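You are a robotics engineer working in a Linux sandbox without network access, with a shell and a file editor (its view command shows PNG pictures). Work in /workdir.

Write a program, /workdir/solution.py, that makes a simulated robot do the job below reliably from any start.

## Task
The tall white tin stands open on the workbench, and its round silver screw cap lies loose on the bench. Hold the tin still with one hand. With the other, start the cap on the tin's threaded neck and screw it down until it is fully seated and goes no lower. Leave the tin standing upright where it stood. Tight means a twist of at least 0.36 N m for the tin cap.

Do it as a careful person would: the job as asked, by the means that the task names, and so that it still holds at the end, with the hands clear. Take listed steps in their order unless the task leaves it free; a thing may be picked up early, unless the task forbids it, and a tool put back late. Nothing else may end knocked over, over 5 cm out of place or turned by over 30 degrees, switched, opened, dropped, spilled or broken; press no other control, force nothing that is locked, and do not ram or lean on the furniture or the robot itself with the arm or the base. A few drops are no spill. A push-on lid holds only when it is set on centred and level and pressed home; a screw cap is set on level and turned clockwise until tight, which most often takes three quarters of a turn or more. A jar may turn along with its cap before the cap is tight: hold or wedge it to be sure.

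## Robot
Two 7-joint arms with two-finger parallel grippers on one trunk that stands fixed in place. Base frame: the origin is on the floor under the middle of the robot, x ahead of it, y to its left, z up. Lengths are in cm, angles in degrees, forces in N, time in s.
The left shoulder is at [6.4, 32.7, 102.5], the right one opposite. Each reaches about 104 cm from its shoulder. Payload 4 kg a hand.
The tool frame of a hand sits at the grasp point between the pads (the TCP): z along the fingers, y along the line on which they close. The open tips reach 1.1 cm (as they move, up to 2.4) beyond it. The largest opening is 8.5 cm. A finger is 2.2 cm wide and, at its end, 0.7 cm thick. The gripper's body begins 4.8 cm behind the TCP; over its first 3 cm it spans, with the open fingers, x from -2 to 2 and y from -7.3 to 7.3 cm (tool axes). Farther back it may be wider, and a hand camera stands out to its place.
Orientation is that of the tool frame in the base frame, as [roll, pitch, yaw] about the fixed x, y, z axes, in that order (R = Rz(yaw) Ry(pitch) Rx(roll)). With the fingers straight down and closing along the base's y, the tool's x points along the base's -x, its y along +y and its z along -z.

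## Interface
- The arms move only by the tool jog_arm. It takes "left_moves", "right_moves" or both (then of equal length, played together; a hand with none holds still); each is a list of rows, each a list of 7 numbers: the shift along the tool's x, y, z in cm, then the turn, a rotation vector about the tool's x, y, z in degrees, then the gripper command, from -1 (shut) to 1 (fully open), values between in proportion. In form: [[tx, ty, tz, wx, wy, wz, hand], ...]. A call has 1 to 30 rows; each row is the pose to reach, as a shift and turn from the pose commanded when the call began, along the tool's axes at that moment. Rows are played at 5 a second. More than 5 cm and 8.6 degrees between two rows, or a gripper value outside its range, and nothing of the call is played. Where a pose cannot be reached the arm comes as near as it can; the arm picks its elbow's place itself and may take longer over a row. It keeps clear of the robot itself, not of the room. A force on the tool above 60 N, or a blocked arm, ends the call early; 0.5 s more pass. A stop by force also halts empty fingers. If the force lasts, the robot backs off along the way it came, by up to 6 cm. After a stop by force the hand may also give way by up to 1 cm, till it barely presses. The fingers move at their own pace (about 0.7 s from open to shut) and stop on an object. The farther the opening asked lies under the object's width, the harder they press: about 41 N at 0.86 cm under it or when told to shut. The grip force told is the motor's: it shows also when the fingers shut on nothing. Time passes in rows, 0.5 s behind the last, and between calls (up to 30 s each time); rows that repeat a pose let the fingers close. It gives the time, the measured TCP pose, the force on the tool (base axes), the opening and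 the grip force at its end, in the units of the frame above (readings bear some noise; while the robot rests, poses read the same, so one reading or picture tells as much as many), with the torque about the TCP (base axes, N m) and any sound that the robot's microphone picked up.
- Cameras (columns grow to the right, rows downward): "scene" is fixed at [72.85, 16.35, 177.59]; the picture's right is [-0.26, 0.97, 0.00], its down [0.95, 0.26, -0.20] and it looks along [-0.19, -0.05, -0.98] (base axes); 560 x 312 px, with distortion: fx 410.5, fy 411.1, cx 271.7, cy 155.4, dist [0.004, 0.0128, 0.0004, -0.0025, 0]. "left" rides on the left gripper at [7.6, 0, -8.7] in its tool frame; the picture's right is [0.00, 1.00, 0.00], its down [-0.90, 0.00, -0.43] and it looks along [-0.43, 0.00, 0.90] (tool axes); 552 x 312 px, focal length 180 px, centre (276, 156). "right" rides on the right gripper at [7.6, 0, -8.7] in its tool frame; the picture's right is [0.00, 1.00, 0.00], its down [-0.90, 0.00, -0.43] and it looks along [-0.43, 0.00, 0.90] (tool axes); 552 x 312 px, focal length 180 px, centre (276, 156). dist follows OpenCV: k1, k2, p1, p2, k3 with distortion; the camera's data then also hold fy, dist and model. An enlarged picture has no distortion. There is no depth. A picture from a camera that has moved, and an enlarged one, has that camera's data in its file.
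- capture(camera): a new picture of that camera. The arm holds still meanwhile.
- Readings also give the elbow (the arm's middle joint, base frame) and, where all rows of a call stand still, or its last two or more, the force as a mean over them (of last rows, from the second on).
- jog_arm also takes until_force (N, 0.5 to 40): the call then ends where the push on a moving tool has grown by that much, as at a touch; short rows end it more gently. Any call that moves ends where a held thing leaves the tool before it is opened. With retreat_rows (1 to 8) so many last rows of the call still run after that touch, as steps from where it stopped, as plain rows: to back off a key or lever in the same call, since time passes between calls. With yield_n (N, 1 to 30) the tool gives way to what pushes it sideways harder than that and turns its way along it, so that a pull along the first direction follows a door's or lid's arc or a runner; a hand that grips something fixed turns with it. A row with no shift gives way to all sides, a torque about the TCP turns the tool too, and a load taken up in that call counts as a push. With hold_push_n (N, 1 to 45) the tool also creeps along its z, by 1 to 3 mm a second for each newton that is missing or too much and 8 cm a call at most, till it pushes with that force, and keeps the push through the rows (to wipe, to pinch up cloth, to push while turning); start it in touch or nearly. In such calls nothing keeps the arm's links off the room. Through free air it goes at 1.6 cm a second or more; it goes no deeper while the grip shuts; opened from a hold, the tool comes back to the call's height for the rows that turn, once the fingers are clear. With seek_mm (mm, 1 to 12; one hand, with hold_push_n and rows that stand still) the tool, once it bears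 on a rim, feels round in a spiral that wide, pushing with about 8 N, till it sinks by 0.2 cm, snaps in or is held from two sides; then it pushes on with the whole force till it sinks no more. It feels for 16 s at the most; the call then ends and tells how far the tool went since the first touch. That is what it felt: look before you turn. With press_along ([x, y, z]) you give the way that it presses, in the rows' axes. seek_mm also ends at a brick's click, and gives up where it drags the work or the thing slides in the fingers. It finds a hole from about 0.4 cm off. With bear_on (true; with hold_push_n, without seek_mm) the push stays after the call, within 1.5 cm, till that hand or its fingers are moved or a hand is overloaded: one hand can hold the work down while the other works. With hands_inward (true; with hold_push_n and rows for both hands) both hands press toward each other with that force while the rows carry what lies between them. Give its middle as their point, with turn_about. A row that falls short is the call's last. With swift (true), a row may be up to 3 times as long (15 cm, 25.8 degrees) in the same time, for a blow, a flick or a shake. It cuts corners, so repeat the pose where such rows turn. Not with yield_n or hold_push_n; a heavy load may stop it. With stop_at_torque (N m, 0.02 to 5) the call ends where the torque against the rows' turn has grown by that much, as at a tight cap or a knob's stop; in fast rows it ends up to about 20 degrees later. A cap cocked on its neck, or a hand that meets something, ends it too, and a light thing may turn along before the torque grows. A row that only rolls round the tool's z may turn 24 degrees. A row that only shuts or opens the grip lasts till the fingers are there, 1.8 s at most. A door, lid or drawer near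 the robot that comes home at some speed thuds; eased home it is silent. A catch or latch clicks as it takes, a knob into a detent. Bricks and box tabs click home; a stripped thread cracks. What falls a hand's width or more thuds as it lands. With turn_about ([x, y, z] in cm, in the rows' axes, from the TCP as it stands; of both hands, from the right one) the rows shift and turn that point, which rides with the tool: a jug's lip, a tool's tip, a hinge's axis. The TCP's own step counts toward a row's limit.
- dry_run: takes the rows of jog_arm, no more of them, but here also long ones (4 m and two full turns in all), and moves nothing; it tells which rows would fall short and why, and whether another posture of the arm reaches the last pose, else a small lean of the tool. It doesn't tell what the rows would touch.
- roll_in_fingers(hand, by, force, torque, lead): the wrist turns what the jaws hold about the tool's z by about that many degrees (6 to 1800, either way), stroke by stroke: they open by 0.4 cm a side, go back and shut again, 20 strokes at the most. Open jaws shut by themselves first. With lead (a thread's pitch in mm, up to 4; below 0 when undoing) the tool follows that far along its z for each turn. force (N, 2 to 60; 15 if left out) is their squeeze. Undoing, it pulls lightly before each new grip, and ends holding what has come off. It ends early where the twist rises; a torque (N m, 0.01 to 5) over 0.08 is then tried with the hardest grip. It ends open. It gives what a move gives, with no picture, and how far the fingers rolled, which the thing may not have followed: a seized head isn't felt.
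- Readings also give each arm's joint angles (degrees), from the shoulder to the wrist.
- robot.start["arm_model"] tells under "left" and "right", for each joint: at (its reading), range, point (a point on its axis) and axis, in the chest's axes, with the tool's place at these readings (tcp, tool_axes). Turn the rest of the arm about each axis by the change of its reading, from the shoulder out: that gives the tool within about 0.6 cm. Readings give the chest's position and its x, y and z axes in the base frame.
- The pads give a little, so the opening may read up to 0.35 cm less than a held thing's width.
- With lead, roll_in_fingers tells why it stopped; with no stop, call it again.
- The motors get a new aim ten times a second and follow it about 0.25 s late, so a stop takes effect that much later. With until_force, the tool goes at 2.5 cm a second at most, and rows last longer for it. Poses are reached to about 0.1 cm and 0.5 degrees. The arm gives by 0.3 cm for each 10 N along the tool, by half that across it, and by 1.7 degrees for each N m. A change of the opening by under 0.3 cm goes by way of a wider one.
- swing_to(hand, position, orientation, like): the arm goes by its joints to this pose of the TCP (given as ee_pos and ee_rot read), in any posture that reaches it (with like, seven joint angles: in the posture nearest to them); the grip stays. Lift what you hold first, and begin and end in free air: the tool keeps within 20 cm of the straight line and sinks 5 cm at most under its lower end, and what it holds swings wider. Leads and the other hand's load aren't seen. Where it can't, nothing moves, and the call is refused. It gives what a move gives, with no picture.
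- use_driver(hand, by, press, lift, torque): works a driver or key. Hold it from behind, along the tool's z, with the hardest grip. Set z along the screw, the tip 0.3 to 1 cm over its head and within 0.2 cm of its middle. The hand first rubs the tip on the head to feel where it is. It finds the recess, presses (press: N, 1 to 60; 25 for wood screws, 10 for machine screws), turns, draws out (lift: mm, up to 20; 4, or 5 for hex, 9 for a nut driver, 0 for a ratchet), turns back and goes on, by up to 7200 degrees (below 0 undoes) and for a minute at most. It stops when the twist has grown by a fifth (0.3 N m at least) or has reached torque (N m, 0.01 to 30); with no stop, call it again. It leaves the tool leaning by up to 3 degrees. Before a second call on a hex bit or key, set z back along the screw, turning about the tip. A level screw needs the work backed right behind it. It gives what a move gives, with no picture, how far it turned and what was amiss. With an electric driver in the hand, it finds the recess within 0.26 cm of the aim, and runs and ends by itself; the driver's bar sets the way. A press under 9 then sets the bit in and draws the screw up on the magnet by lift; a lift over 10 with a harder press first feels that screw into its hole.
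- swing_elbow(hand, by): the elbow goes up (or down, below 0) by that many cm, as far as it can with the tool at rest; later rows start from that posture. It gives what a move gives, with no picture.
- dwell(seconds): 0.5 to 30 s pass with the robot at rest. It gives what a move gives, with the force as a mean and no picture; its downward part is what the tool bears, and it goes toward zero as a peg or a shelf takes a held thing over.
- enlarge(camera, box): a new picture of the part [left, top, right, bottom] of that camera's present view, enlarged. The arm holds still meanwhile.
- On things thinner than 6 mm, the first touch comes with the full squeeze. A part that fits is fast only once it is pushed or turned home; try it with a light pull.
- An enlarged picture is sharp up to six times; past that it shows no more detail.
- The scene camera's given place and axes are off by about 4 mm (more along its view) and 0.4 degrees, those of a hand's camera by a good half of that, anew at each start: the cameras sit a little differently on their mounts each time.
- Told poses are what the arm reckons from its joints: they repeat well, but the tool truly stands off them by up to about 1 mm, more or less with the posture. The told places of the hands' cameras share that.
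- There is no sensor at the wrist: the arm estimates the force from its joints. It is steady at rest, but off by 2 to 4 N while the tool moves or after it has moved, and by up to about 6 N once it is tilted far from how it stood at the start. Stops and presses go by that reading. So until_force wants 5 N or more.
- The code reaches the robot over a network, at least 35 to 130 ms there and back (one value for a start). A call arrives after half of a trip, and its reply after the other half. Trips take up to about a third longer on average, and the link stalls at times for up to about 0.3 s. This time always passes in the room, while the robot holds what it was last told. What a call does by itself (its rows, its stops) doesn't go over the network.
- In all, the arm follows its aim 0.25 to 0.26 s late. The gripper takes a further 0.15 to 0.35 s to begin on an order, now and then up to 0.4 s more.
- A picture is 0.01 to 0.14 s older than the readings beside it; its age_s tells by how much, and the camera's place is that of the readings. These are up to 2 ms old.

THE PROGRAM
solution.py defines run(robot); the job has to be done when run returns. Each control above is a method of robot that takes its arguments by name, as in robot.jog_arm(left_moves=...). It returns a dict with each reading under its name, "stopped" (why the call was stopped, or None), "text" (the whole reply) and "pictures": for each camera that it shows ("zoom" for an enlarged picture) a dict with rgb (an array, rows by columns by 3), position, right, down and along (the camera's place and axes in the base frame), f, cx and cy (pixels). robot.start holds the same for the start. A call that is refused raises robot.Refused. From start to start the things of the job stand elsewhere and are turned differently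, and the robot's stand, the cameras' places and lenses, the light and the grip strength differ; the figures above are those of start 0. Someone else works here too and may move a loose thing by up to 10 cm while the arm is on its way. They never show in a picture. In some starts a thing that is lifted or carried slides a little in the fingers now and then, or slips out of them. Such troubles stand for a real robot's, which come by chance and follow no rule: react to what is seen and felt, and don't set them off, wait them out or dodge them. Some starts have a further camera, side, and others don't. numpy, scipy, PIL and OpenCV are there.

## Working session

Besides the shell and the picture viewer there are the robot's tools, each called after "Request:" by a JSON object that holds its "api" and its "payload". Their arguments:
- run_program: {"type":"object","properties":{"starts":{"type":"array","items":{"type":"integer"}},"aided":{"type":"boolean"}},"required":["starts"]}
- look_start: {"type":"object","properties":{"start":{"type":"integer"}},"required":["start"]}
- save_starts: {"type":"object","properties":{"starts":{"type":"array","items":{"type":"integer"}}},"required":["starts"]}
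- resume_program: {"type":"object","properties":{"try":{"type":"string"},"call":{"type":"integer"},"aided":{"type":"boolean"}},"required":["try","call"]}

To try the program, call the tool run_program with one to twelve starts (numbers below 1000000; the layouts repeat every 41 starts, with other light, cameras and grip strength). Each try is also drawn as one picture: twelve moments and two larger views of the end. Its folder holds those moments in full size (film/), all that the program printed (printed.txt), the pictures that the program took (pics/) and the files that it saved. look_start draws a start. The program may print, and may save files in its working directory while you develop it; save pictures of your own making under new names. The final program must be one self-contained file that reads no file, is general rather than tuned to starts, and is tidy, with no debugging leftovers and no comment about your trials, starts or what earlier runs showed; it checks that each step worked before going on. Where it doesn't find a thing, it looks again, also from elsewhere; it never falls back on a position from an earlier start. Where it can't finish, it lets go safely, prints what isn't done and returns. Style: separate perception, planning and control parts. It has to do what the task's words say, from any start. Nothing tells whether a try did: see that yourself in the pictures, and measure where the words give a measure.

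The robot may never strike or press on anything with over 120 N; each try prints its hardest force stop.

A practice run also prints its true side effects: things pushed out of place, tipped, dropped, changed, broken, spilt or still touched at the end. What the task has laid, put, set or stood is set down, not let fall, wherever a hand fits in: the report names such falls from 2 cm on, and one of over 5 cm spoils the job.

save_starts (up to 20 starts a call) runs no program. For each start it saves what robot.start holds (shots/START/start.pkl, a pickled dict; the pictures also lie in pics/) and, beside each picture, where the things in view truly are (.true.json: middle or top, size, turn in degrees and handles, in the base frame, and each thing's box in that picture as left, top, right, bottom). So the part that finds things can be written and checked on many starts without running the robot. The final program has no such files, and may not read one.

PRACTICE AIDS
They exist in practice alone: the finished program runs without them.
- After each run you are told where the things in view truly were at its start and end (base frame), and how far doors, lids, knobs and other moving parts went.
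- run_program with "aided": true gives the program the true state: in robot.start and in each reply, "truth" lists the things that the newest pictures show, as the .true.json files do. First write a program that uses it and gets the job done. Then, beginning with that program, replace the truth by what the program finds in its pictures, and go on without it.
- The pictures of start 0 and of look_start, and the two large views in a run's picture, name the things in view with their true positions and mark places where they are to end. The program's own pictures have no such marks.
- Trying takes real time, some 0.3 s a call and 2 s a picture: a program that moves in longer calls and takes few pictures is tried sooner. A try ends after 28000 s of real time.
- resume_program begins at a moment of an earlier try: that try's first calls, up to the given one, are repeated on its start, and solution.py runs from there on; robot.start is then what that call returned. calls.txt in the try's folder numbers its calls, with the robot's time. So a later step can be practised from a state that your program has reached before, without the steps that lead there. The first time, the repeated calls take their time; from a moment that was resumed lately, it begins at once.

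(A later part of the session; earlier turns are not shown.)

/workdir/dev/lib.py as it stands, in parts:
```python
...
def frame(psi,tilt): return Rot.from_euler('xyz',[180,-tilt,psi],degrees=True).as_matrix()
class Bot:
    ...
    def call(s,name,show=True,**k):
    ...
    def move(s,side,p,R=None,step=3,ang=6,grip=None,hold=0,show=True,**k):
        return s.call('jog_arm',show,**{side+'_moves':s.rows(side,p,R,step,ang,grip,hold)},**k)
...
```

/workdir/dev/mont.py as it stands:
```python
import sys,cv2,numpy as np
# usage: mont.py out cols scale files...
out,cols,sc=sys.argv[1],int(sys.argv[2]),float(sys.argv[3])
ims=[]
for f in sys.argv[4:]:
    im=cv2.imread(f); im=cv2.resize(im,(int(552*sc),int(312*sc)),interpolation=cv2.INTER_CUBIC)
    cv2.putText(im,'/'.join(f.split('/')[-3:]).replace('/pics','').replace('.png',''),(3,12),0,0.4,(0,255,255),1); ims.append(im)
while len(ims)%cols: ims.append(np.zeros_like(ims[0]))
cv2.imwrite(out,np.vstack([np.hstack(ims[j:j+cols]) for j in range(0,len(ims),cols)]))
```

```bash
cd /workdir; head -36 runs/004_start0/printed.txt | cut -c1-260; ls runs/004_start0/pics/*.png; python3 dev/mont.py dev/t.png 3 1.0 $(ls runs/004_start0/pics/*.png | grep -v 000_)
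```

```text
1 swing_to {'hand': 'left', 'orientation': [180, -90, -40]} t 8.5 {}
     left [58.85, 23.37, 104.95] [25.7, -90.0, 114.3] F [2.6, -0.7, -0.2] M [0.2, -0.17, -0.33] w 8.52 0.0
2 swing_to {'hand': 'right', 'orientation': [180, -40, 25]} t 16.5 {}
     right [77.32, -0.78, 110.13] [-180.0, -39.8, 25.2] F [0.0, -0.5, 1.2] M [0.08, 0.13, 0.18] w 8.52 0.0
3 jog_arm {} t 18.3 {}
     left [58.77, 23.26, 87.44] [3.0, -89.7, 136.9] F [2.0, -0.8, 0.7] M [-0.02, -0.24, -0.29] w 8.52 0.0
4 jog_arm {} t 21.1 {}
     left [68.44, 15.53, 87.56] [-125.5, -89.8, -94.2] F [3.9, -1.1, 0.0] M [0.11, -0.29, -0.51] w 8.52 0.1
5 jog_arm {} t 23.0 {}
     left [68.44, 15.26, 87.45] [161.5, -89.6, -21.7] F [2.3, -1.6, 0.8] M [0.21, -0.15, -0.29] w 8.52 0.1
6 capture {'camera': 'left'} t None {'taken': ''}
7 jog_arm {} t 26.5 {}
     left [71.09, 13.04, 87.53] [5.1, -89.8, 135.1] F [2.7, -1.2, 0.8] M [0.07, 0.04, -0.38] w 8.52 0.0
8 capture {'camera': 'left'} t None {'taken': ''}
9 jog_arm {} t 28.3 {}
     left [71.04, 13.06, 87.51] [-0.6, -89.7, 140.6] F [2.9, -3.5, 0.1] M [0.01, -0.05, -0.32] w 8.16 40.4
10 capture {'camera': 'left'} t None {'taken': ''}
[{'name': 'mould release tin', 'centre': [71.1, 13.1, 86.1], 'size': [8.4, 8.4, 16.2], 'yaw': -45.0, 'tilt': 0, 'foot_top_z': [78.0, 94.2]}, {'name': 'tin cap', 'centre': [82.0, 1.4, 78.7], 'size': [4.0, 4.0, 1.5], 'yaw': -45.0, 'tilt': 0, 'foot_top_z': [78.0,
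11 jog_arm {} t 30.8 {}
     right [81.58, 1.15, 85.81] [-179.9, -40.1, 24.9] F [-0.2, -0.4, 1.8] M [0.05, 0.18, 0.19] w 6.84 0.0
12 jog_arm {} t 31.8 {}
     right [81.37, 1.1, 85.57] [-179.9, -40.0, 24.9] F [0.6, 1.7, 2.1] M [-0.1, 0.31, 0.11] w 6.84 0.0
13 capture {'camera': 'right'} t None {'taken': ''}
14 jog_arm {'until_force': 8} t 34.9 {}
     right [81.5, 1.17, 80.65] [-179.9, -40.0, 24.9] F [0.0, 1.0, 1.3] M [-0.09, 0.2, 0.11] w 6.84 0.0
15 capture {'camera': 'right'} t None {'taken': ''}
16 jog_arm {} t 36.9 {}
     right [81.51, 1.17, 80.68] [-179.9, -40.0, 24.9] F [-0.5, -0.2, 0.2] M [0.11, 0.04, 0.17] w 3.96 40.6
17 capture {'camera': 'right'} t None {'taken': ''}
[{'name': 'tin cap', 'centre': [82.0, 1.4, 78.8], 'size': [4.0, 4.0, 1.5], 'yaw': -45.0, 'tilt': 0, 'foot_top_z': [78.0, 79.5]}]
18 jog_arm {} t 39.6 {}
     right [81.29, 1.17, 100.61] [-179.9, -39.9, 24.8] F [0.4, 1.1, 1.6] M [-0.07, 0.31, 0.07] w 3.96 40.6
19 capture {'camera': 'right'} t None {'taken': ''}
[{'name': 'tin cap', 'centre': [81.9, 1.5, 98.7], 'size': [4.0, 4.0, 1.5], 'yaw': -45.0, 'tilt': 0, 'foot_top_z': [97.9, 99.5]}]
20 jog_arm {} t 42.7 {}
     right [70.91, 12.52, 99.78] [179.2, -39.9, 70.4] F [-2.0, 0.8, 0.9] M [0.06, 0.06, -0.17] w 3.96 40.3
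runs/004_start0/pics/000_left.png
runs/004_start0/pics/000_right.png
runs/004_start0/pics/000_scene.png
runs/004_start0/pics/009_left.png
runs/004_start0/pics/011_left.png
runs/004_start0/pics/014_left.png
runs/004_start0/pics/017_right.png
runs/004_start0/pics/020_right.png
runs/004_start0/pics/022_right.png
runs/004_start0/pics/024_right.png
runs/004_start0/pics/028_right.png
runs/004_start0/pics/029_zoom.png
runs/004_start0/pics/032_zoom.png
```

View /workdir/dev/t.png

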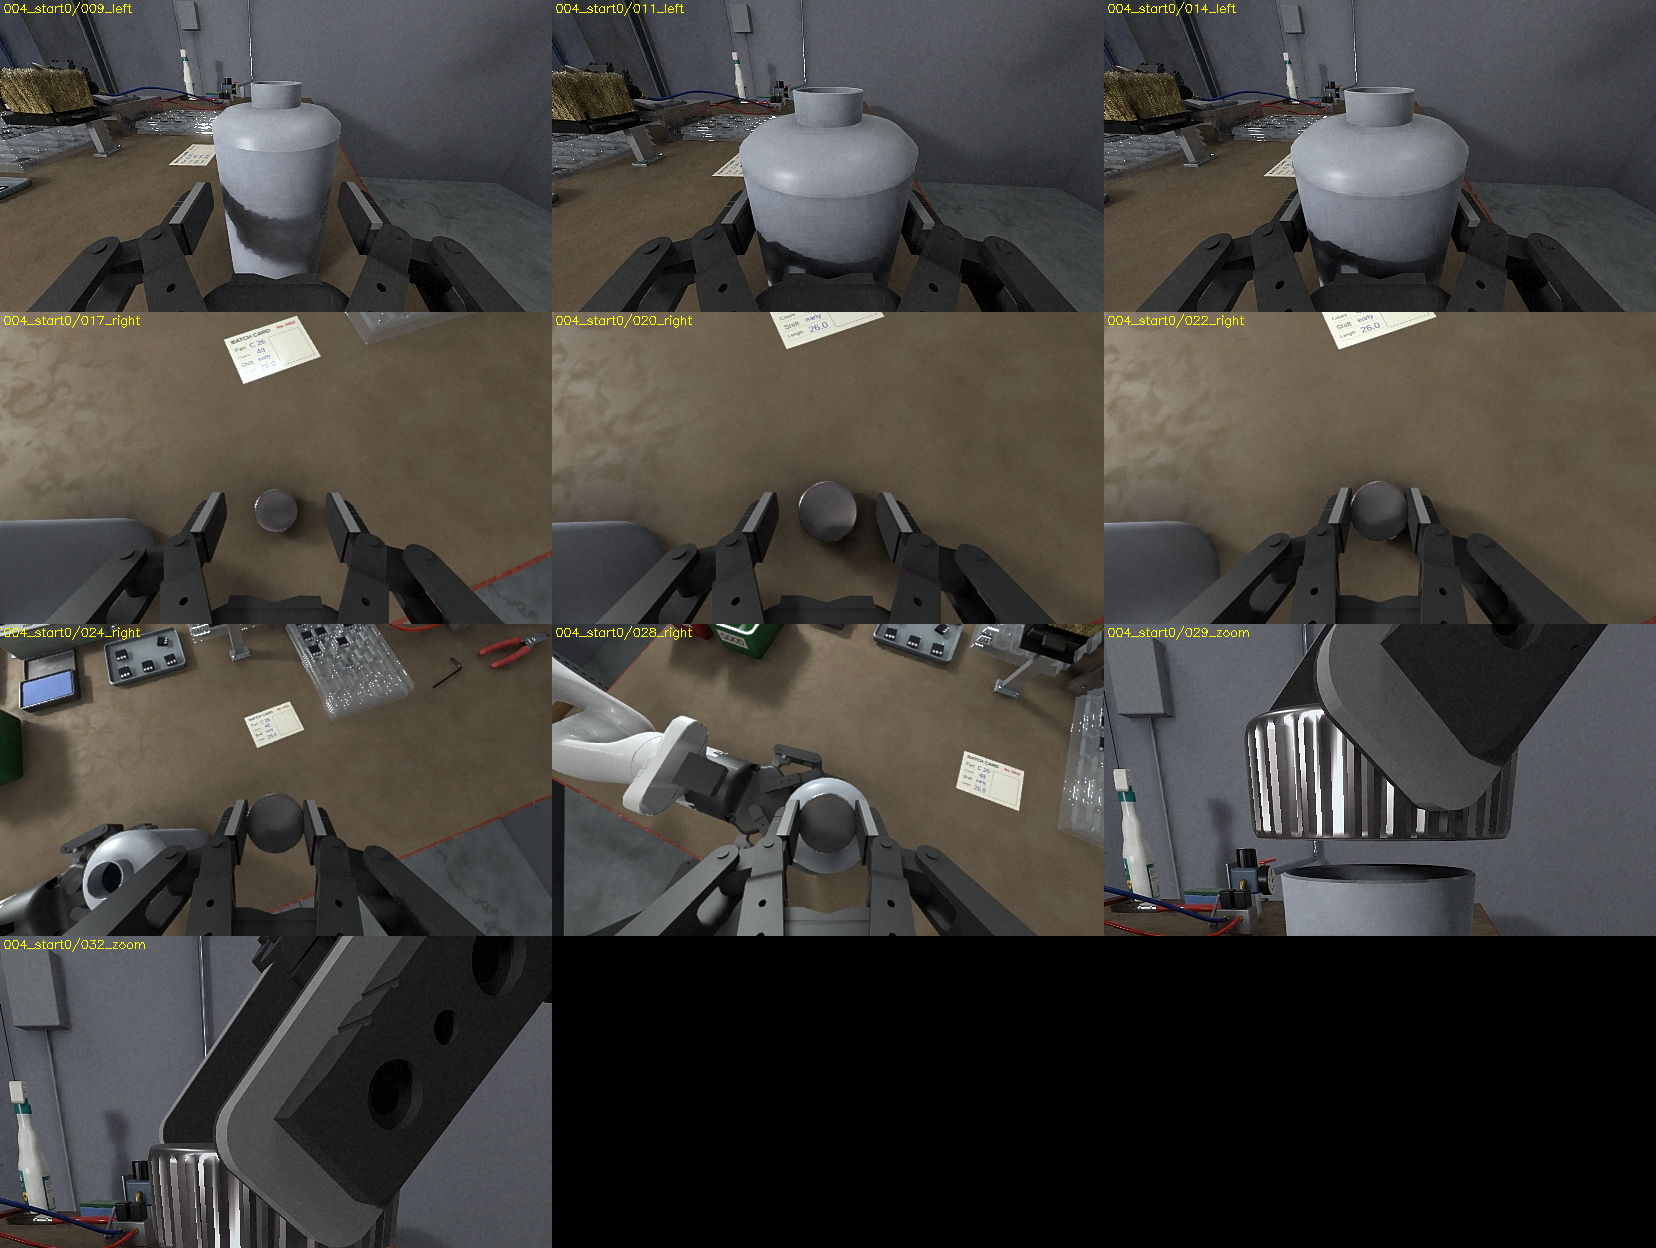

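```bash
cd /workdir; cat > dev/e3.py <<'E'
def tr(r):
    return [(t['name'][:7],t['centre'],t['yaw'],t['tilt']) for t in r.get('truth',[]) if 'tin' in t['name']]
def brief(r):
    print('   R',r['right_ee_pos'],r['right_ee_rot'],'F',r['right_wrist_force'],'M',r['right_moment'],'w',r['right_grip_width'],'| L M',r['left_moment'],'F',r['left_wrist_force'],tr(r),r['stopped'],[l for l in r['text'].split('\n') if 'sound' in l or 'hear' in l])
def run(robot):
    b=Bot(robot)
    RR=frame(70,40); up=RR.T@[0,0,1.]; ax=RR.T@(0.635*np.array([np.cos(np.radians(70)),np.sin(np.radians(70)),0]))
    for k in range(3): brief(robot.dwell(seconds=1))
    for stroke in range(6):
        print('stroke',stroke)
        tot=0
        for k in range(4):
            rows=[[0,0,0,*(-up*5*j),-1] for j in (1,2,3,4,4,4,4,4)]
            rows=[[float(x) for x in r] for r in rows]
            r=robot.jog_arm(right_moves=rows,turn_about=list(ax),hold_push_n=6,press_along=list(-up)); brief(r)
        r=robot.enlarge(camera='left',box=[176,30,376,143]); print(tr(r))
        r=robot.jog_arm(right_moves=[[0,0,0,0,0,0,0.3]]*3); brief(r)
        rows=[[0,0,0,*(up*8*j),0.3] for j in range(1,11)]
        rows=[[float(x) for x in r] for r in rows+rows[-1:]*3]
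        r=robot.jog_arm(right_moves=rows,turn_about=list(ax)); brief(r)
        r=robot.jog_arm(right_moves=[[0,0,0,0,0,0,-1]]*4); brief(r)
E
cat dev/lib.py dev/e3.py > solution.py
```

```text
(no output)
```

Request:
{"api": "resume_program", "payload": {"try": "004_start0", "call": 25, "aided": true}}

```text
start 0: the program ran to its end; ended at 152 s after 51 calls; force stops 0; side effects: release tin is still touched; release tin/cap is still touched; picture: runs/005_start0/film.png
truly, at the start (base frame, cm): mould release tin middle [71.1, 13.1, 86.1], turned -45.0 degrees
truly, at the end (base frame, cm): mould release tin middle [71.1, 13.1, 86.1], turned -41.0 degrees; tin cap middle [71.1, 13.1, 93.8], turned 93.0 degrees; batch card middle [100.4, 10.6, 78.0], turned -42.0 degrees; raw component middle [101.3, 42.6, 78.7], turned -44.0 degrees; raw component middle [97.7, 46.3, 78.7], turned -38.0 degrees; raw component middle [105.0, 39.0, 78.7], turned -38.0 degrees
44.0, 0), ('tin cap', [71.0, 13.1, 93.8], 91.0, 0)]
   R [70.48, 13.18, 95.34] [179.6, -40.5, -8.7] F [1.9, 1.0, -0.2] M [0.01, -0.05, 0.1] w 5.52 | L M [-0.14, -0.28, -0.36] F [1.6, -1.2, 0.5] [('mould r', [71.0, 13.1, 86.1], -43.0, 0), ('tin cap', [71.0, 13.1, 93.8], 92.0, 0)] None []
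   R [70.88, 12.52, 94.91] [179.9, -40.2, 70.2] F [-1.5, 1.3, 3.4] M [-0.25, 0.15, -0.2] w 5.52 | L M [0.0, -0.01, -0.3] F [3.3, -1.3, 0.8] [('mould r', [71.1, 13.1, 86.1], -42.0, 0), ('tin cap', [71.1, 13.1, 93.8], 93.0, 0)] None []
   R [70.88, 12.46, 95.27] [179.8, -40.2, 70.0] F [-2.3, 0.9, 5.4] M [0.05, 0.18, -0.09] w 3.96 | L M [0.05, -0.12, -0.23] F [3.6, -0.3, 1.2] [('mould r', [71.1, 13.1, 86.1], -42.0, 0), ('tin cap', [71.1, 13.1, 93.8], 93.0, 0)] None []
stroke 5
   R [70.71, 12.71, 95.28] [-179.9, -40.6, 51.0] F [2.0, 3.0, 6.2] M [-0.04, 0.12, 0.57] w 4.0 | L M [0.11, -0.17, -1.14] F [-0.2, -1.5, 0.9] [('mould r', [70.9, 13.0, 86.1], -43.0, 0), ('tin cap', [70.9, 13.0, 93.8], 91.0, 0)] None []
   R [70.67, 12.81, 95.31] [-179.9, -40.3, 31.9] F [1.0, -0.9, 6.2] M [0.24, 0.22, 1.05] w 3.96 | L M [-0.01, -0.19, -1.41] F [0.7, -2.6, 1.6] [('mould r', [70.9, 13.0, 86.1], -43.0, 0), ('tin cap', [70.9, 13.0, 93.8], 91.0, 0)] None []
   R [70.58, 12.94, 95.32] [-179.9, -40.4, 11.5] F [1.6, -1.1, 5.5] M [0.04, 0.07, 0.99] w 3.92 | L M [0.18, -0.04, -1.54] F [0.1, -1.1, 2.0] [('mould r', [70.9, 13.0, 86.1], -43.0, 0), ('tin cap', [70.9, 13.0, 93.8], 91.0, 0)] None []
   R [70.65, 13.15, 95.32] [179.8, -40.3, -8.5] F [3.8, -0.6, 6.9] M [0.16, 0.17, 0.91] w 3.92 | L M [0.01, -0.01, -1.13] F [-1.0, -2.8, 1.2] [('mould r', [71.0, 13.1, 86.1], -43.0, 0), ('tin cap', [71.0, 13.1, 93.8], 91.0, 0)] None []
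[('mould r', [71.0, 13.1, 86.1], -43.0, 0), ('tin cap', [71.0, 13.1, 93.8], 91.0, 0)]
   R [70.73, 13.21, 95.33] [179.8, -40.3, -8.1] F [2.1, -0.9, 0.5] M [0.29, 0.2, 0.32] w 5.52 | L M [0.18, -0.03, -0.35] F [3.8, 0.0, 1.2] [('mould r', [71.1, 13.2, 86.1], -42.0, 0), ('tin cap', [71.1, 13.2, 93.8], 93.0, 0)] None []
   R [70.85, 12.46, 94.96] [179.9, -39.9, 69.9] F [0.0, 1.9, 1.0] M [-0.21, 0.36, 0.0] w 5.52 | L M [0.31, 0.3, -0.4] F [2.6, -0.4, 2.4] [('mould r', [71.1, 13.1, 86.1], -42.0, 0), ('tin cap', [71.1, 13.1, 93.8], 93.0, 0)] None []
   R [70.85, 12.44, 95.28] [-180.0, -40.1, 69.9] F [-1.9, -1.1, 4.8] M [-0.12, 0.3, -0.06] w 3.96 | L M [0.01, -0.11, -0.25] F [2.8, -0.7, 0.6] [('mould r', [71.1, 13.1, 86.1], -41.0, 0), ('tin cap', [71.1, 13.1, 93.8], 93.0, 0)] None []
```

```bash
cd /workdir; head -42 runs/005_start0/printed.txt | sed "s/'mould r', //; s/'tin cap', //" | cut -c1-260; cat runs/005_start0/calls.txt | sed -n 26,45p; python3 dev/mont.py dev/t.png 3 1.0 $(ls runs/005_start0/pics/*zoom.png | tail -6)
```

```text
   R [70.86, 12.52, 95.98] [-179.9, -40.0, 69.8] F [-1.0, 2.0, 2.0] M [-0.15, 0.07, 0.03] w 3.96 | L M [0.16, -0.2, -0.29] F [2.6, -0.5, 0.5] [([71.0, 13.1, 86.1], -45.0, 0), ([71.0, 13.1, 94.1], 0.0, 0)] None []
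   R [70.86, 12.52, 95.98] [-179.9, -40.0, 69.8] F [-1.4, 1.1, 2.0] M [-0.1, 0.09, 0.06] w 3.96 | L M [-0.02, -0.04, -0.23] F [2.6, -1.3, 0.3] [([71.0, 13.1, 86.1], -45.0, 0), ([71.0, 13.1, 94.1], 0.0, 0)] None []
   R [70.86, 12.52, 95.98] [-179.9, -40.0, 69.8] F [-0.2, 1.6, 1.4] M [-0.07, 0.18, 0.08] w 3.96 | L M [0.19, -0.1, -0.27] F [3.0, -1.3, 1.1] [([71.0, 13.1, 86.1], -45.0, 0), ([71.0, 13.1, 94.1], 0.0, 0)] None []
stroke 0
   R [70.68, 12.61, 95.99] [-179.8, -40.2, 49.7] F [-2.1, -1.3, 6.3] M [0.0, 0.18, 0.05] w 3.96 | L M [0.04, -0.11, -0.19] F [3.7, -0.8, 1.4] [([71.1, 13.1, 86.1], -45.0, 0), ([71.1, 13.1, 94.0], -20.0, 0)] None []
   R [70.56, 12.77, 95.97] [-179.9, -40.2, 30.1] F [-2.4, 0.1, 4.1] M [-0.06, -0.01, 0.11] w 3.96 | L M [-0.09, -0.19, -0.31] F [4.7, -0.8, -0.4] [([71.1, 13.1, 86.1], -45.0, 0), ([71.1, 13.1, 94.0], -40.0, 0)] None []
   R [70.45, 13.0, 95.95] [179.9, -40.2, 10.1] F [-1.3, -1.0, 5.3] M [0.08, 0.0, 0.29] w 3.96 | L M [0.02, -0.17, -0.26] F [4.0, -1.1, 0.5] [([71.1, 13.1, 86.1], -45.0, 0), ([71.1, 13.1, 94.0], -60.0, 0)] None []
   R [70.46, 13.21, 95.95] [179.9, -40.1, -9.8] F [-1.0, -0.3, 6.1] M [-0.16, 0.04, 0.28] w 3.96 | L M [0.03, -0.22, -0.25] F [3.3, -0.4, 0.0] [([71.1, 13.1, 86.1], -45.0, 0), ([71.1, 13.1, 94.0], -80.0, 0)] None []
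[([71.1, 13.1, 86.1], -45.0, 0), ([71.1, 13.1, 94.0], -80.0, 0)]
   R [70.45, 13.22, 95.96] [179.9, -40.2, -9.7] F [0.4, 1.8, 2.3] M [-0.02, 0.15, 0.07] w 5.56 | L M [-0.11, -0.27, -0.1] F [3.1, -1.8, -0.2] [([71.0, 13.1, 86.1], -45.0, 0), ([71.0, 13.1, 94.0], -80.0, 0)] None []
   R [70.83, 12.48, 95.51] [-179.9, -40.0, 69.9] F [-1.1, 1.5, 0.9] M [-0.14, 0.12, -0.02] w 5.56 | L M [0.1, 0.1, -0.19] F [2.4, -2.7, 1.4] [([71.0, 13.1, 86.1], -45.0, 0), ([71.0, 13.1, 94.0], -80.0, 0)] None []
   R [70.83, 12.47, 95.54] [180.0, -40.0, 70.0] F [-1.8, 1.7, 2.7] M [-0.12, -0.06, -0.13] w 3.96 | L M [0.08, -0.02, -0.31] F [3.1, -2.0, 0.9] [([71.0, 13.1, 86.1], -45.0, 0), ([71.0, 13.1, 94.0], -80.0, 0)] None []
stroke 1
   R [70.64, 12.61, 95.55] [179.7, -40.2, 50.4] F [-2.0, 0.9, 6.0] M [-0.09, 0.19, 0.11] w 3.96 | L M [0.08, -0.05, -0.41] F [3.9, -1.7, 0.4] [([71.0, 13.1, 86.1], -45.0, 0), ([71.0, 13.1, 94.0], -100.0, 0)] None []
   R [70.51, 12.77, 95.54] [179.5, -40.2, 30.7] F [-1.0, 1.9, 5.2] M [-0.25, 0.19, 0.05] w 3.96 | L M [0.08, -0.18, -0.35] F [4.2, -1.8, -0.3] [([71.1, 13.1, 86.1], -44.0, 0), ([71.1, 13.1, 93.9], -120.0, 0)] None []
   R [70.43, 12.99, 95.55] [179.8, -40.1, 10.4] F [-1.1, 0.2, 5.8] M [-0.13, 0.09, 0.25] w 3.96 | L M [0.0, -0.2, -0.49] F [4.4, -1.4, -0.4] [([71.1, 13.1, 86.1], -44.0, 0), ([71.1, 13.1, 93.9], -140.0, 0)] None []
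   R [70.41, 13.21, 95.53] [179.9, -40.2, -9.7] F [0.3, 0.6, 6.2] M [-0.2, 0.27, 0.26] w 3.96 | L M [0.09, -0.01, -0.35] F [2.3, -2.0, 0.9] [([71.0, 13.1, 86.1], -44.0, 0), ([71.1, 13.1, 93.9], -160.0, 0)] None []
[([71.0, 13.1, 86.1], -44.0, 0), ([71.1, 13.1, 93.9], -160.0, 0)]
   R [70.41, 13.21, 95.53] [179.9, -40.2, -9.7] F [1.5, 0.4, 1.1] M [0.04, 0.3, 0.23] w 5.56 | L M [-0.09, -0.01, -0.41] F [2.0, -1.0, 0.8] [([71.0, 13.1, 86.1], -44.0, 0), ([71.0, 13.1, 93.9], -160.0, 0)] None []
   R [70.87, 12.49, 95.1] [-179.8, -39.8, 69.8] F [-1.5, 1.4, -0.2] M [-0.11, 0.14, 0.0] w 5.56 | L M [0.14, 0.23, -0.26] F [0.8, -1.9, 2.2] [([71.0, 13.1, 86.1], -44.0, 0), ([71.0, 13.1, 93.9], -160.0, 0)] None []
   R [70.82, 12.5, 95.29] [-180.0, -40.0, 70.0] F [-2.4, -0.2, 3.6] M [-0.11, 0.19, 0.06] w 3.96 | L M [-0.04, 0.12, -0.23] F [1.2, -1.2, 1.2] [([71.0, 13.1, 86.1], -44.0, 0), ([71.0, 13.1, 93.9], -160.0, 0)] None []
stroke 2
   R [70.65, 12.63, 95.29] [-180.0, -40.2, 50.5] F [-2.9, -1.1, 6.7] M [-0.05, 0.07, 0.24] w 3.96 | L M [0.05, 0.13, -0.45] F [3.8, -1.1, 1.1] [([71.0, 13.1, 86.1], -45.0, 0), ([71.0, 13.1, 93.9], -179.0, 0)] None []
   R [70.51, 12.78, 95.32] [-179.9, -40.2, 30.1] F [-2.7, -0.2, 5.8] M [-0.04, 0.07, 0.1] w 3.96 | L M [0.0, -0.06, -0.31] F [3.3, -2.1, 1.5] [([71.0, 13.1, 86.1], -44.0, 0), ([71.0, 13.1, 93.8], 160.0, 0)] None []
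   R [70.44, 13.01, 95.31] [-180.0, -40.2, 10.4] F [-1.2, 0.3, 4.9] M [0.09, -0.11, 0.38] w 3.96 | L M [0.0, -0.19, -0.47] F [3.8, -2.2, 0.7] [([71.0, 13.1, 86.1], -44.0, 0), ([71.0, 13.1, 93.8], 141.0, 0)] None []
   R [70.41, 13.21, 95.32] [-180.0, -40.2, -9.7] F [-1.8, -0.8, 5.8] M [0.03, -0.08, 0.27] w 3.96 | L M [-0.06, -0.12, -0.45] F [4.0, -1.3, 1.0] [([71.0, 13.1, 86.1], -44.0, 0), ([71.0, 13.1, 93.8], 121.0, 0)] None []
[([71.0, 13.1, 86.1], -44.0, 0), ([71.0, 13.1, 93.8], 121.0, 0)]
   R [70.41, 13.21, 95.31] [-180.0, -40.2, -9.7] F [0.4, 0.4, 0.6] M [0.05, -0.01, 0.21] w 5.52 | L M [0.0, -0.15, -0.32] F [4.0, -1.8, 0.6] [([71.0, 13.1, 86.1], -44.0, 0), ([71.0, 13.1, 93.8], 121.0, 0)] None []
   R [70.85, 12.49, 94.91] [-179.9, -40.2, 69.9] F [-1.6, 2.2, 3.1] M [-0.02, 0.18, -0.27] w 5.52 | L M [0.18, -0.07, -0.34] F [3.0, -2.2, 0.9] [([71.0, 13.1, 86.1], -44.0, 0), ([71.0, 13.1, 93.8], 121.0, 0)] None []
   R [70.81, 12.45, 95.27] [-180.0, -40.1, 70.1] F [-2.1, 1.3, 5.2] M [0.15, 0.03, -0.23] w 3.96 | L M [0.15, -0.03, -0.25] F [2.9, -0.1, 0.5] [([71.0, 13.1, 86.1], -44.0, 0), ([71.0, 13.1, 93.8], 121.0, 0)] None []
stroke 3
   R [70.61, 12.56, 95.3] [179.8, -40.1, 51.2] F [-1.1, 0.0, 5.8] M [-0.07, 0.32, 0.62] w 3.96 | L M [0.07, 0.0, -0.87] F [3.9, -0.1, 0.8] [([71.0, 13.1, 86.1], -44.0, 0), ([71.0, 13.1, 93.8], 102.0, 0)] None []
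   R [70.54, 12.78, 95.31] [179.8, -40.0, 32.1] F [-0.5, -0.3, 6.1] M [-0.01, 0.18, 1.08] w 3.96 | L M [0.06, 0.19, -1.42] F [5.1, 0.3, 1.7] [([71.0, 13.1, 86.1], -45.0, 0), ([71.0, 13.1, 93.8], 89.0, 0)] None []
   R [70.61, 12.92, 95.31] [-179.9, -40.4, 11.5] F [1.9, -0.9, 6.0] M [0.09, 0.14, 0.93] w 3.96 | L M [0.0, 0.0, -1.09] F [1.0, -4.1, 1.1] [([70.9, 13.0, 86.1], -45.0, 0), ([70.9, 13.0, 93.8], 90.0, 0)] None []
   R [70.62, 13.13, 95.34] [179.8, -40.2, -8.5] F [1.1, -1.0, 6.2] M [0.16, 0.06, 0.86] w 3.92 | L M [0.06, 0.17, -0.95] F [0.4, -3.0, 1.5] [([71.0, 13.1, 86.1], -44.0, 0), ([71.0, 13.1, 93.8], 90.0, 0)] None []
[([71.0, 13.1, 86.1], -44.0, 0), ([71.0, 13.1, 93.8], 90.0, 0)]
   R [70.66, 13.17, 95.32] [179.9, -40.3, -8.5] F [1.7, -0.3, 0.6] M [0.12, 0.17, 0.24] w 5.56 | L M [0.08, 0.02, -0.55] F [4.2, 1.2, 0.8] [([71.1, 13.2, 86.1], -43.0, 0), ([71.1, 13.2, 93.8], 92.0, 0)] None []
   R [70.86, 12.53, 94.92] [179.9, -40.1, 70.2] F [0.1, 1.8, 0.8] M [-0.03, 0.31, 0.03] w 5.56 | L M [0.13, -0.14, -0.38] F [1.9, -1.3, 0.7] [([71.1, 13.1, 86.1], -43.0, 0), ([71.1, 13.1, 93.8], 92.0, 0)] None []
   R [70.91, 12.49, 95.27] [179.9, -40.4, 70.2] F [-0.9, 0.4, 6.3] M [-0.13, 0.29, 0.04] w 3.96 | L M [0.14, -0.08, -0.45] F [3.8, -0.9, 1.7] [([71.1, 13.1, 86.1], -43.0, 0), ([71.1, 13.1, 93.8], 92.0, 0)] None []
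stroke 4
   R [70.73, 12.75, 95.26] [180.0, -40.3, 51.2] F [1.7, 0.8, 4.8] M [0.3, 0.14, 0.83] w 4.0 | L M [0.08, 0.26, -1.11] F [-0.8, 0.3, 1.9] [([70.9, 13.1, 86.1], -44.0, 0), ([70.9, 13.1, 93.8], 91.0, 0)] None []
   R [70.66, 12.84, 95.32] [-179.9, -40.6, 31.7] F [3.1, 1.2, 6.3] M [0.23, 0.27, 0.94] w 3.96 | L M [-0.08, -0.1, -1.36] F [-0.6, -1.4, 1.2] [([70.9, 13.0, 86.1], -44.0, 0), ([70.9, 13.0, 93.8], 90.0, 0)] None []
26 49.8 s dwell
27 51.5 s dwell
28 53.1 s dwell
29 55.3 s jog_arm
30 57.5 s jog_arm
31 59.7 s jog_arm
32 61.9 s jog_arm
33 62.0 s enlarge
34 64.1 s jog_arm
35 67.4 s jog_arm
36 69.4 s jog_arm
37 71.6 s jog_arm
38 73.8 s jog_arm
39 76.1 s jog_arm
40 78.3 s jog_arm
41 78.4 s enlarge
42 80.6 s jog_arm
43 83.9 s jog_arm
44 85.7 s jog_arm
45 87.9 s jog_arm
```

View /workdir/dev/t.png

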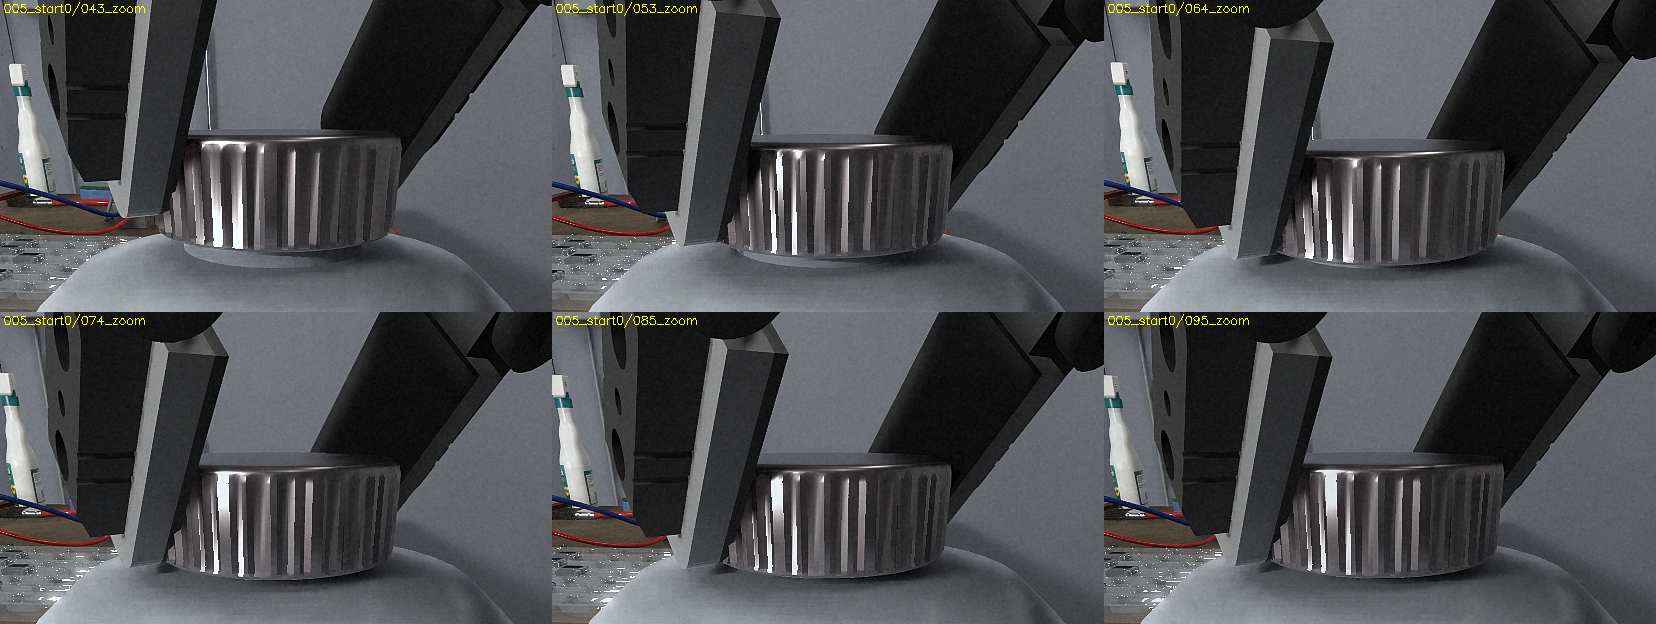

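```bash
cd /workdir; cat > dev/e4.py <<'E'
def tr(r):
    t=[t for t in r.get('truth',[]) if 'tin' in t['name']]
    return [x['centre'] for x in t], t[0]['yaw'], (t[1]['yaw']-t[0]['yaw']-45)%360-360
def brief(r):
    print('   R',r['right_ee_pos'],r['right_ee_rot'],'F',r['right_wrist_force'],'M',r['right_moment'],'w',r['right_grip_width'],'| L Mz',r['left_moment'][2],tr(r),r['stopped'],[l for l in r['text'].split('\n') if 'sound' in l or 'hear' in l or 'mean' in l])
def fl(rows): return [[float(x) for x in r] for r in rows]
def run(robot):
    RR=frame(70,40); up=RR.T@[0,0,1.]; ax=RR.T@(0.635*np.array([np.cos(np.radians(70)),np.sin(np.radians(70)),0]))
    rows=[[*(up*0.8),*(up*8*j),0.3] for j in range(1,11)]
    brief(robot.jog_arm(right_moves=fl(rows+rows[-1:]*3),turn_about=list(ax)))
    brief(robot.jog_arm(right_moves=[[0,0,0,0,0,0,-1]]*4))
    r=robot.dwell(seconds=4); brief(r); print(r['text'])
    for k in range(16):
        rows=[[0,0,0,*(-up*1*j),-1] for j in [1,2,3]+[3]*27]
        r=robot.jog_arm(right_moves=fl(rows),turn_about=list(ax)); brief(r)
    print(r['text'])
E
cat dev/lib.py dev/e4.py > solution.py
```

```text
(no output)
```

Request:
{"api": "resume_program", "payload": {"try": "005_start0", "call": 50, "aided": true}}

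```text
start 0: the program ran to its end; ended at 213 s after 19 calls; force stops 0; side effects: release tin is still touched; release tin/cap is still touched; picture: runs/006_start0/film.png
truly, at the start (base frame, cm): mould release tin middle [71.1, 13.1, 86.1], turned -45.0 degrees
truly, at the end (base frame, cm): mould release tin middle [71.0, 13.0, 86.1], turned -45.0 degrees; tin cap middle [70.9, 13.0, 93.8], turned 89.0 degrees; batch card middle [100.4, 10.6, 78.0], turned -42.0 degrees; raw component middle [101.3, 42.6, 78.7], turned -44.0 degrees; raw component middle [97.7, 46.3, 78.7], turned -38.0 degrees
5, 0.64] w 3.96 | L Mz -1.14 ([[71.0, 13.1, 86.1], [71.0, 13.1, 93.8]], -45.0, -267.0) None ['left_mean force: [2.87, -0.84, 1.62]', 'right_mean force: [-0.1, -0.97, 0.81]']
   R [70.53, 12.72, 95.6] [-179.8, -40.1, 37.9] F [1.1, 0.3, 0.8] M [0.1, 0.38, 0.68] w 3.96 | L Mz -1.02 ([[71.0, 13.1, 86.1], [71.0, 13.1, 93.8]], -45.0, -269.0) None ['left_mean force: [2.82, 1.09, 1.16]', 'right_mean force: [0.5, -0.2, 1.06]']
   R [70.56, 12.75, 95.61] [-179.1, -40.2, 34.9] F [-0.4, 0.2, 0.8] M [0.34, 0.31, 0.96] w 3.96 | L Mz -1.07 ([[71.0, 13.1, 86.1], [71.0, 13.1, 93.8]], -45.0, -271.0) None ['left_mean force: [2.76, 0.64, 4.2]', 'right_mean force: [-1.42, -0.72, 1.64]']
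   R [70.51, 12.76, 95.63] [-179.0, -40.0, 31.9] F [-2.2, 1.3, 1.7] M [0.27, 0.41, 0.85] w 4.0 | L Mz -1.18 ([[71.0, 13.1, 86.1], [71.0, 13.1, 93.8]], -45.0, -271.0) None ['left_mean force: [4.59, 0.3, 3.64]', 'right_mean force: [-1.88, -0.24, 1.01]']
   R [70.54, 12.82, 95.61] [-179.1, -40.1, 28.8] F [-0.7, 0.1, 2.4] M [0.54, 0.4, 0.82] w 4.0 | L Mz -1.11 ([[71.0, 13.1, 86.1], [71.0, 13.1, 93.8]], -45.0, -271.0) None ['left_mean force: [3.09, -0.96, 3.71]', 'right_mean force: [-0.24, 0.05, 2.15]']
   R [70.54, 12.84, 95.59] [-179.4, -40.2, 25.9] F [0.5, 1.1, 1.3] M [0.48, 0.3, 0.82] w 4.0 | L Mz -1.13 ([[71.0, 13.0, 86.1], [71.0, 13.1, 93.8]], -45.0, -271.0) None ['left_mean force: [2.94, -2.04, 4.12]', 'right_mean force: [0.91, -0.21, 1.64]']
   R [70.55, 12.84, 95.57] [-179.6, -39.9, 23.0] F [1.9, 2.4, 0.7] M [-0.01, 0.2, 0.75] w 4.0 | L Mz -1.37 ([[70.9, 13.0, 86.1], [70.9, 13.0, 93.8]], -45.0, -271.0) None ['left_mean force: [2.33, -0.64, 4.3]', 'right_mean force: [1.88, 0.62, 0.28]']
clock: 213.3
left_ee_pos: [70.91, 12.96, 87.55]
left_ee_rot: [17.1, -89.5, 121.6]
left_wrist_force: [1.5, 0.2, 4.0]
left_mean force: [2.33, -0.64, 4.3]
left_moment: [0.15, -0.11, -1.37]
left_grip_width: 8.12
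left_grip_force: 39.5
left_joint angles: [-27.6, 78.1, -39.3, 106.4, 52.6, -58.9, 22.8]
left_elbow: [42.1, 52.6, 111.51]
right_ee_pos: [70.55, 12.84, 95.57]
right_ee_rot: [-179.6, -39.9, 23.0]
right_wrist_force: [1.9, 2.4, 0.7]
right_mean force: [1.88, 0.62, 0.28]
right_moment: [-0.01, 0.2, 0.75]
right_grip_width: 4.0
right_grip_force: 40.5
right_joint angles: [43.7, 46.9, 9.5, 65.5, 6.5, 29.5, -21.1]
right_elbow: [28.7, -12.11, 131.1]
right joints allow a turn about the tool's z of: [190.0, -230.0]
chest position: [0.01, 0.0, 102.47]
chest axes: [[1.0, 0.0, -0.0001], [0.0, 1.0, 0.0], [0.0001, 0.0, 1.0]]
```

```bash
cd /workdir; cat runs/006_start0/printed.txt | cut -c1-240 | head -32
```

```text
   R [70.87, 12.53, 95.61] [-180.0, -39.8, 69.8] F [-1.8, 1.0, 1.3] M [-0.04, 0.14, -0.2] w 5.52 | L Mz -0.24 ([[71.0, 13.1, 86.1], [71.0, 13.1, 93.8]], -44.0, -240.0) None ['left_mean force: [1.93, -1.69, 0.92]', 'right_mean force: [-1.36,
   R [70.85, 12.52, 95.62] [-179.9, -39.9, 69.9] F [-2.1, 1.3, 0.7] M [0.01, 0.07, -0.21] w 3.96 | L Mz -0.31 ([[71.0, 13.1, 86.1], [71.0, 13.1, 93.8]], -44.0, -240.0) None ['left_mean force: [2.89, -1.09, 1.47]', 'right_mean force: [-1.57,
   R [70.85, 12.52, 95.62] [180.0, -39.9, 69.9] F [-1.5, 1.4, 2.2] M [-0.14, 0.17, -0.17] w 3.96 | L Mz -0.22 ([[71.0, 13.1, 86.1], [71.0, 13.1, 93.8]], -44.0, -240.0) None ['left_mean force: [2.45, -1.66, 0.88]', 'right_mean force: [-1.01,
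clock: 106.5
left_ee_pos: [71.02, 13.08, 87.51]
left_ee_rot: [4.0, -89.7, 136.1]
left_wrist_force: [3.0, -2.3, 1.1]
left_mean force: [2.45, -1.66, 0.88]
left_moment: [0.04, 0.05, -0.22]
left_grip_width: 8.12
left_grip_force: 39.7
left_joint angles: [-27.1, 78.1, -39.4, 107.1, 50.2, -59.9, 24.6]
left_elbow: [42.3, 52.3, 111.6]
right_ee_pos: [70.85, 12.52, 95.62]
right_ee_rot: [180.0, -39.9, 69.9]
right_wrist_force: [-1.5, 1.4, 2.2]
right_mean force: [-1.01, 1.5, 1.5]
right_moment: [-0.14, 0.17, -0.17]
right_grip_width: 3.96
right_grip_force: 40.5
right_joint angles: [11.9, 57.7, -36.2, 51.3, 4.1, 45.9, 43.0]
right_elbow: [40.69, -26.39, 125.28]
chest position: [0.0, 0.0, 102.47]
chest axes: [[1.0, 0.0, 0.0], [0.0, 1.0, 0.0], [0.0, 0.0, 1.0]]
   R [70.82, 12.54, 95.62] [179.9, -39.9, 67.3] F [0.4, 1.2, 0.0] M [0.06, 0.17, 0.08] w 3.96 | L Mz -0.66 ([[71.0, 13.1, 86.1], [71.0, 13.1, 93.8]], -44.0, -243.0) None ['left_mean force: [3.03, -1.72, 1.48]', 'right_mean force: [-0.27, 0.
   R [70.79, 12.55, 95.62] [179.9, -39.9, 64.4] F [-0.3, 0.1, 0.7] M [0.04, 0.21, 0.13] w 3.96 | L Mz -0.51 ([[71.0, 13.1, 86.1], [71.0, 13.1, 93.8]], -44.0, -246.0) None ['left_mean force: [2.65, -0.81, 1.29]', 'right_mean force: [-0.04, 0
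   R [70.75, 12.55, 95.62] [179.9, -39.9, 61.6] F [-0.3, 1.1, 1.0] M [-0.02, 0.11, 0.23] w 3.96 | L Mz -0.46 ([[71.0, 13.1, 86.1], [71.0, 13.1, 93.8]], -44.0, -249.0) None ['left_mean force: [1.59, -1.22, 1.92]', 'right_mean force: [-0.21, 
   R [70.75, 12.57, 95.62] [179.9, -39.9, 58.4] F [-0.1, 1.7, 1.6] M [-0.1, 0.12, 0.17] w 3.96 | L Mz -0.66 ([[71.0, 13.1, 86.1], [71.0, 13.1, 93.8]], -44.0, -252.0) None ['left_mean force: [1.99, -1.35, 1.38]', 'right_mean force: [-0.59, 1
   R [70.72, 12.58, 95.62] [179.9, -40.0, 55.9] F [0.5, 1.1, 0.4] M [-0.03, 0.06, 0.32] w 3.96 | L Mz -0.74 ([[71.0, 13.1, 86.1], [71.0, 13.1, 93.8]], -44.0, -254.0) None ['left_mean force: [2.2, -1.17, 1.79]', 'right_mean force: [0.54, 1.2
   R [70.65, 12.6, 95.64] [-180.0, -40.1, 52.7] F [1.2, 0.1, 2.0] M [-0.07, 0.26, 0.51] w 3.96 | L Mz -0.96 ([[71.0, 13.1, 86.1], [71.0, 13.1, 93.8]], -44.0, -257.0) None ['left_mean force: [2.26, -0.29, 2.5]', 'right_mean force: [0.92, 0.2
   R [70.63, 12.62, 95.64] [-179.9, -40.1, 49.6] F [1.5, 1.4, 0.9] M [-0.12, 0.2, 0.36] w 3.96 | L Mz -0.84 ([[71.0, 13.1, 86.1], [71.0, 13.1, 93.8]], -44.0, -259.0) None ['left_mean force: [2.07, -0.64, 2.11]', 'right_mean force: [1.29, 1.
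   R [70.6, 12.65, 95.64] [179.9, -40.1, 47.1] F [0.7, -0.7, 0.7] M [-0.02, 0.07, 0.69] w 3.96 | L Mz -1.01 ([[71.0, 13.1, 86.1], [71.0, 13.1, 93.8]], -44.0, -262.0) None ['left_mean force: [2.41, -1.04, 2.04]', 'right_mean force: [-0.34, -
```

```bash
cd /workdir; cat > dev/e5.py <<'E'
def tr(r):
    t=[t for t in r.get('truth',[]) if 'tin' in t['name']]
    return [(x['centre'],x['yaw'],x['tilt']) for x in t]
def brief(r):
    print('   R',r['right_ee_pos'],r['right_ee_rot'],'F',r['right_wrist_force'],'M',r['right_moment'],'w',r['right_grip_width'],tr(r),(r['stopped'] or '')[:60])
def run(robot):
    b=Bot(robot); b.grip['right']=-1
    b.call('dwell',seconds=0.5,show=False)
    RR=frame(70,40); h=np.array([np.cos(np.radians(70)),np.sin(np.radians(70)),0]); side=np.array([-h[1],h[0],0])
    tin=np.array([71.04,13.1,0])
    off=RR.T@(0.635*h+[0,0,-2.67])
    for dx,dy,tilt in [(0,0,0),(0.15,0,0),(0.25,0,0),(0.35,0,0),(0.5,0,0),(0,0.25,0),(0,-0.35,0),(0,0,4),(0,0,-8),(0,0,12),(0,0,-18)]:
        print('trial',dx,dy,tilt)
        R=frame(70,40+tilt)
        g=tin+dx*h+dy*side+[0,0,94.2]-R@off
        b.move('right',g+[0,0,0.8],R,step=1,hold=3,show=False)
        r=b.move('right',g+[0,0,-1.6],R,step=0.15,hold=2,until_force=8,show=False); brief(r); print('   depth %.2f'%(g[2]-r['right_ee_pos'][2]))
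        r=b.call('dwell',seconds=0.5,show=False); brief(r)
        b.call('enlarge',camera='left',box=[176,30,376,143],show=False)
        r=b.move('right',g+[0,0,0.8],R,step=0.15,hold=3,until_force=8,show=False); brief(r)
        if r['stopped']: break
E
cat dev/lib.py dev/e5.py > solution.py
```

```text
(no output)
```

Request:
{"api": "resume_program", "payload": {"try": "004_start0", "call": 23, "aided": true}}

```text
start 0: the program ran to its end; ended at 141 s after 56 calls; force stops 0; side effects: release tin is still touched; release tin/cap is still touched; picture: runs/007_start0/film.png
truly, at the start (base frame, cm): mould release tin middle [71.1, 13.1, 86.1], turned -45.0 degrees
truly, at the end (base frame, cm): mould release tin middle [71.0, 13.1, 86.1], turned -44.0 degrees; tin cap middle [70.9, 13.3, 95.5], turned -2.0 degrees; batch card middle [100.4, 10.6, 78.0], turned -42.0 degrees; raw component middle [97.7, 46.3, 78.7], turned -38.0 degrees
71.0, 13.1, 86.1], -44.0, 0), ([71.3, 13.0, 95.0], 0.0, 0)] 
   R [71.15, 12.4, 97.65] [-179.8, -39.4, 69.8] F [-0.1, 1.4, 1.8] M [-0.19, 0.3, -0.05] w 3.96 [([71.0, 13.1, 86.1], -44.0, 0), ([71.3, 13.0, 95.7], 0.0, 1)] 
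trial 0 0 4
   R [70.76, 12.35, 95.9] [179.7, -44.0, 70.3] F [-0.6, 1.5, 0.2] M [0.1, 0.13, 0.0] w 3.96 [([71.0, 13.1, 86.1], -44.0, 0), ([71.0, 13.1, 94.1], 0.0, 0)] stopped in row 18 (right hand): the force on the tool change
   depth 0.92
   R [70.75, 12.35, 95.91] [179.7, -44.0, 70.3] F [-1.1, 1.5, -0.7] M [0.11, 0.03, -0.09] w 3.96 [([71.0, 13.1, 86.1], -44.0, 0), ([71.0, 13.1, 94.1], 0.0, 0)] 
   R [70.76, 12.35, 97.62] [179.7, -44.0, 70.2] F [-0.9, 1.0, 0.1] M [0.04, 0.2, -0.14] w 3.96 [([71.0, 13.1, 86.1], -44.0, 0), ([71.0, 13.1, 95.8], 0.0, 0)] 
trial 0 0 -8
   R [71.02, 12.88, 96.34] [179.9, -32.1, 70.1] F [-0.7, 0.7, 2.3] M [-0.17, 0.23, 0.05] w 3.96 [([71.0, 13.1, 86.1], -44.0, 0), ([71.1, 13.2, 94.4], -1.0, 12)] stopped in row 14 (right hand): the force on the tool change
   depth 0.59
   R [71.01, 12.88, 96.34] [179.9, -32.1, 70.1] F [-0.8, 0.3, 1.0] M [0.01, 0.15, 0.01] w 3.96 [([71.0, 13.1, 86.1], -44.0, 0), ([71.1, 13.2, 94.4], -1.0, 12)] 
   R [70.89, 12.91, 97.67] [179.9, -32.1, 70.1] F [-0.6, 0.9, 1.0] M [0.13, 0.04, -0.09] w 3.96 [([71.0, 13.1, 86.1], -44.0, 0), ([71.0, 13.3, 95.7], -1.0, 12)] 
trial 0 0 12
   R [70.68, 11.98, 96.01] [-179.7, -52.0, 69.5] F [0.0, 1.6, 1.6] M [0.04, 0.15, 0.11] w 3.96 [([71.0, 13.1, 86.1], -44.0, 0), ([71.0, 12.9, 94.3], -1.0, 8)] stopped in row 17 (right hand): the force on the tool change
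   depth 0.67
   R [70.66, 12.0, 96.01] [-179.7, -52.1, 69.6] F [-1.0, 1.8, 0.9] M [0.01, 0.08, 0.0] w 3.96 [([71.0, 13.1, 86.1], -44.0, 0), ([71.0, 13.0, 94.3], -1.0, 8)] 
   R [70.62, 11.96, 97.44] [-179.7, -52.1, 70.0] F [-1.9, 1.2, 0.4] M [0.07, 0.15, -0.31] w 3.96 [([71.0, 13.1, 86.1], -44.0, 0), ([70.9, 12.9, 95.7], 0.0, 8)] 
trial 0 0 -18
   R [70.92, 13.21, 97.53] [179.1, -23.6, 70.3] F [-0.3, 2.2, 2.9] M [0.1, -0.06, -0.08] w 3.96 [([71.0, 13.1, 86.1], -44.0, 0), ([71.0, 13.3, 95.5], -2.0, 20)] stopped in row 7 (right hand): the force on the tool changed
   depth -0.59
   R [70.93, 13.21, 97.54] [179.0, -23.5, 70.3] F [-1.4, 0.9, 2.7] M [-0.02, -0.04, -0.1] w 3.96 [([71.0, 13.1, 86.1], -44.0, 0), ([71.0, 13.3, 95.5], -2.0, 20)] 
   R [70.85, 13.23, 97.56] [179.1, -23.3, 70.2] F [-0.9, 0.8, 2.6] M [-0.04, -0.06, -0.07] w 3.96 [([71.0, 13.1, 86.1], -44.0, 0), ([70.9, 13.3, 95.5], -2.0, 21)]
```

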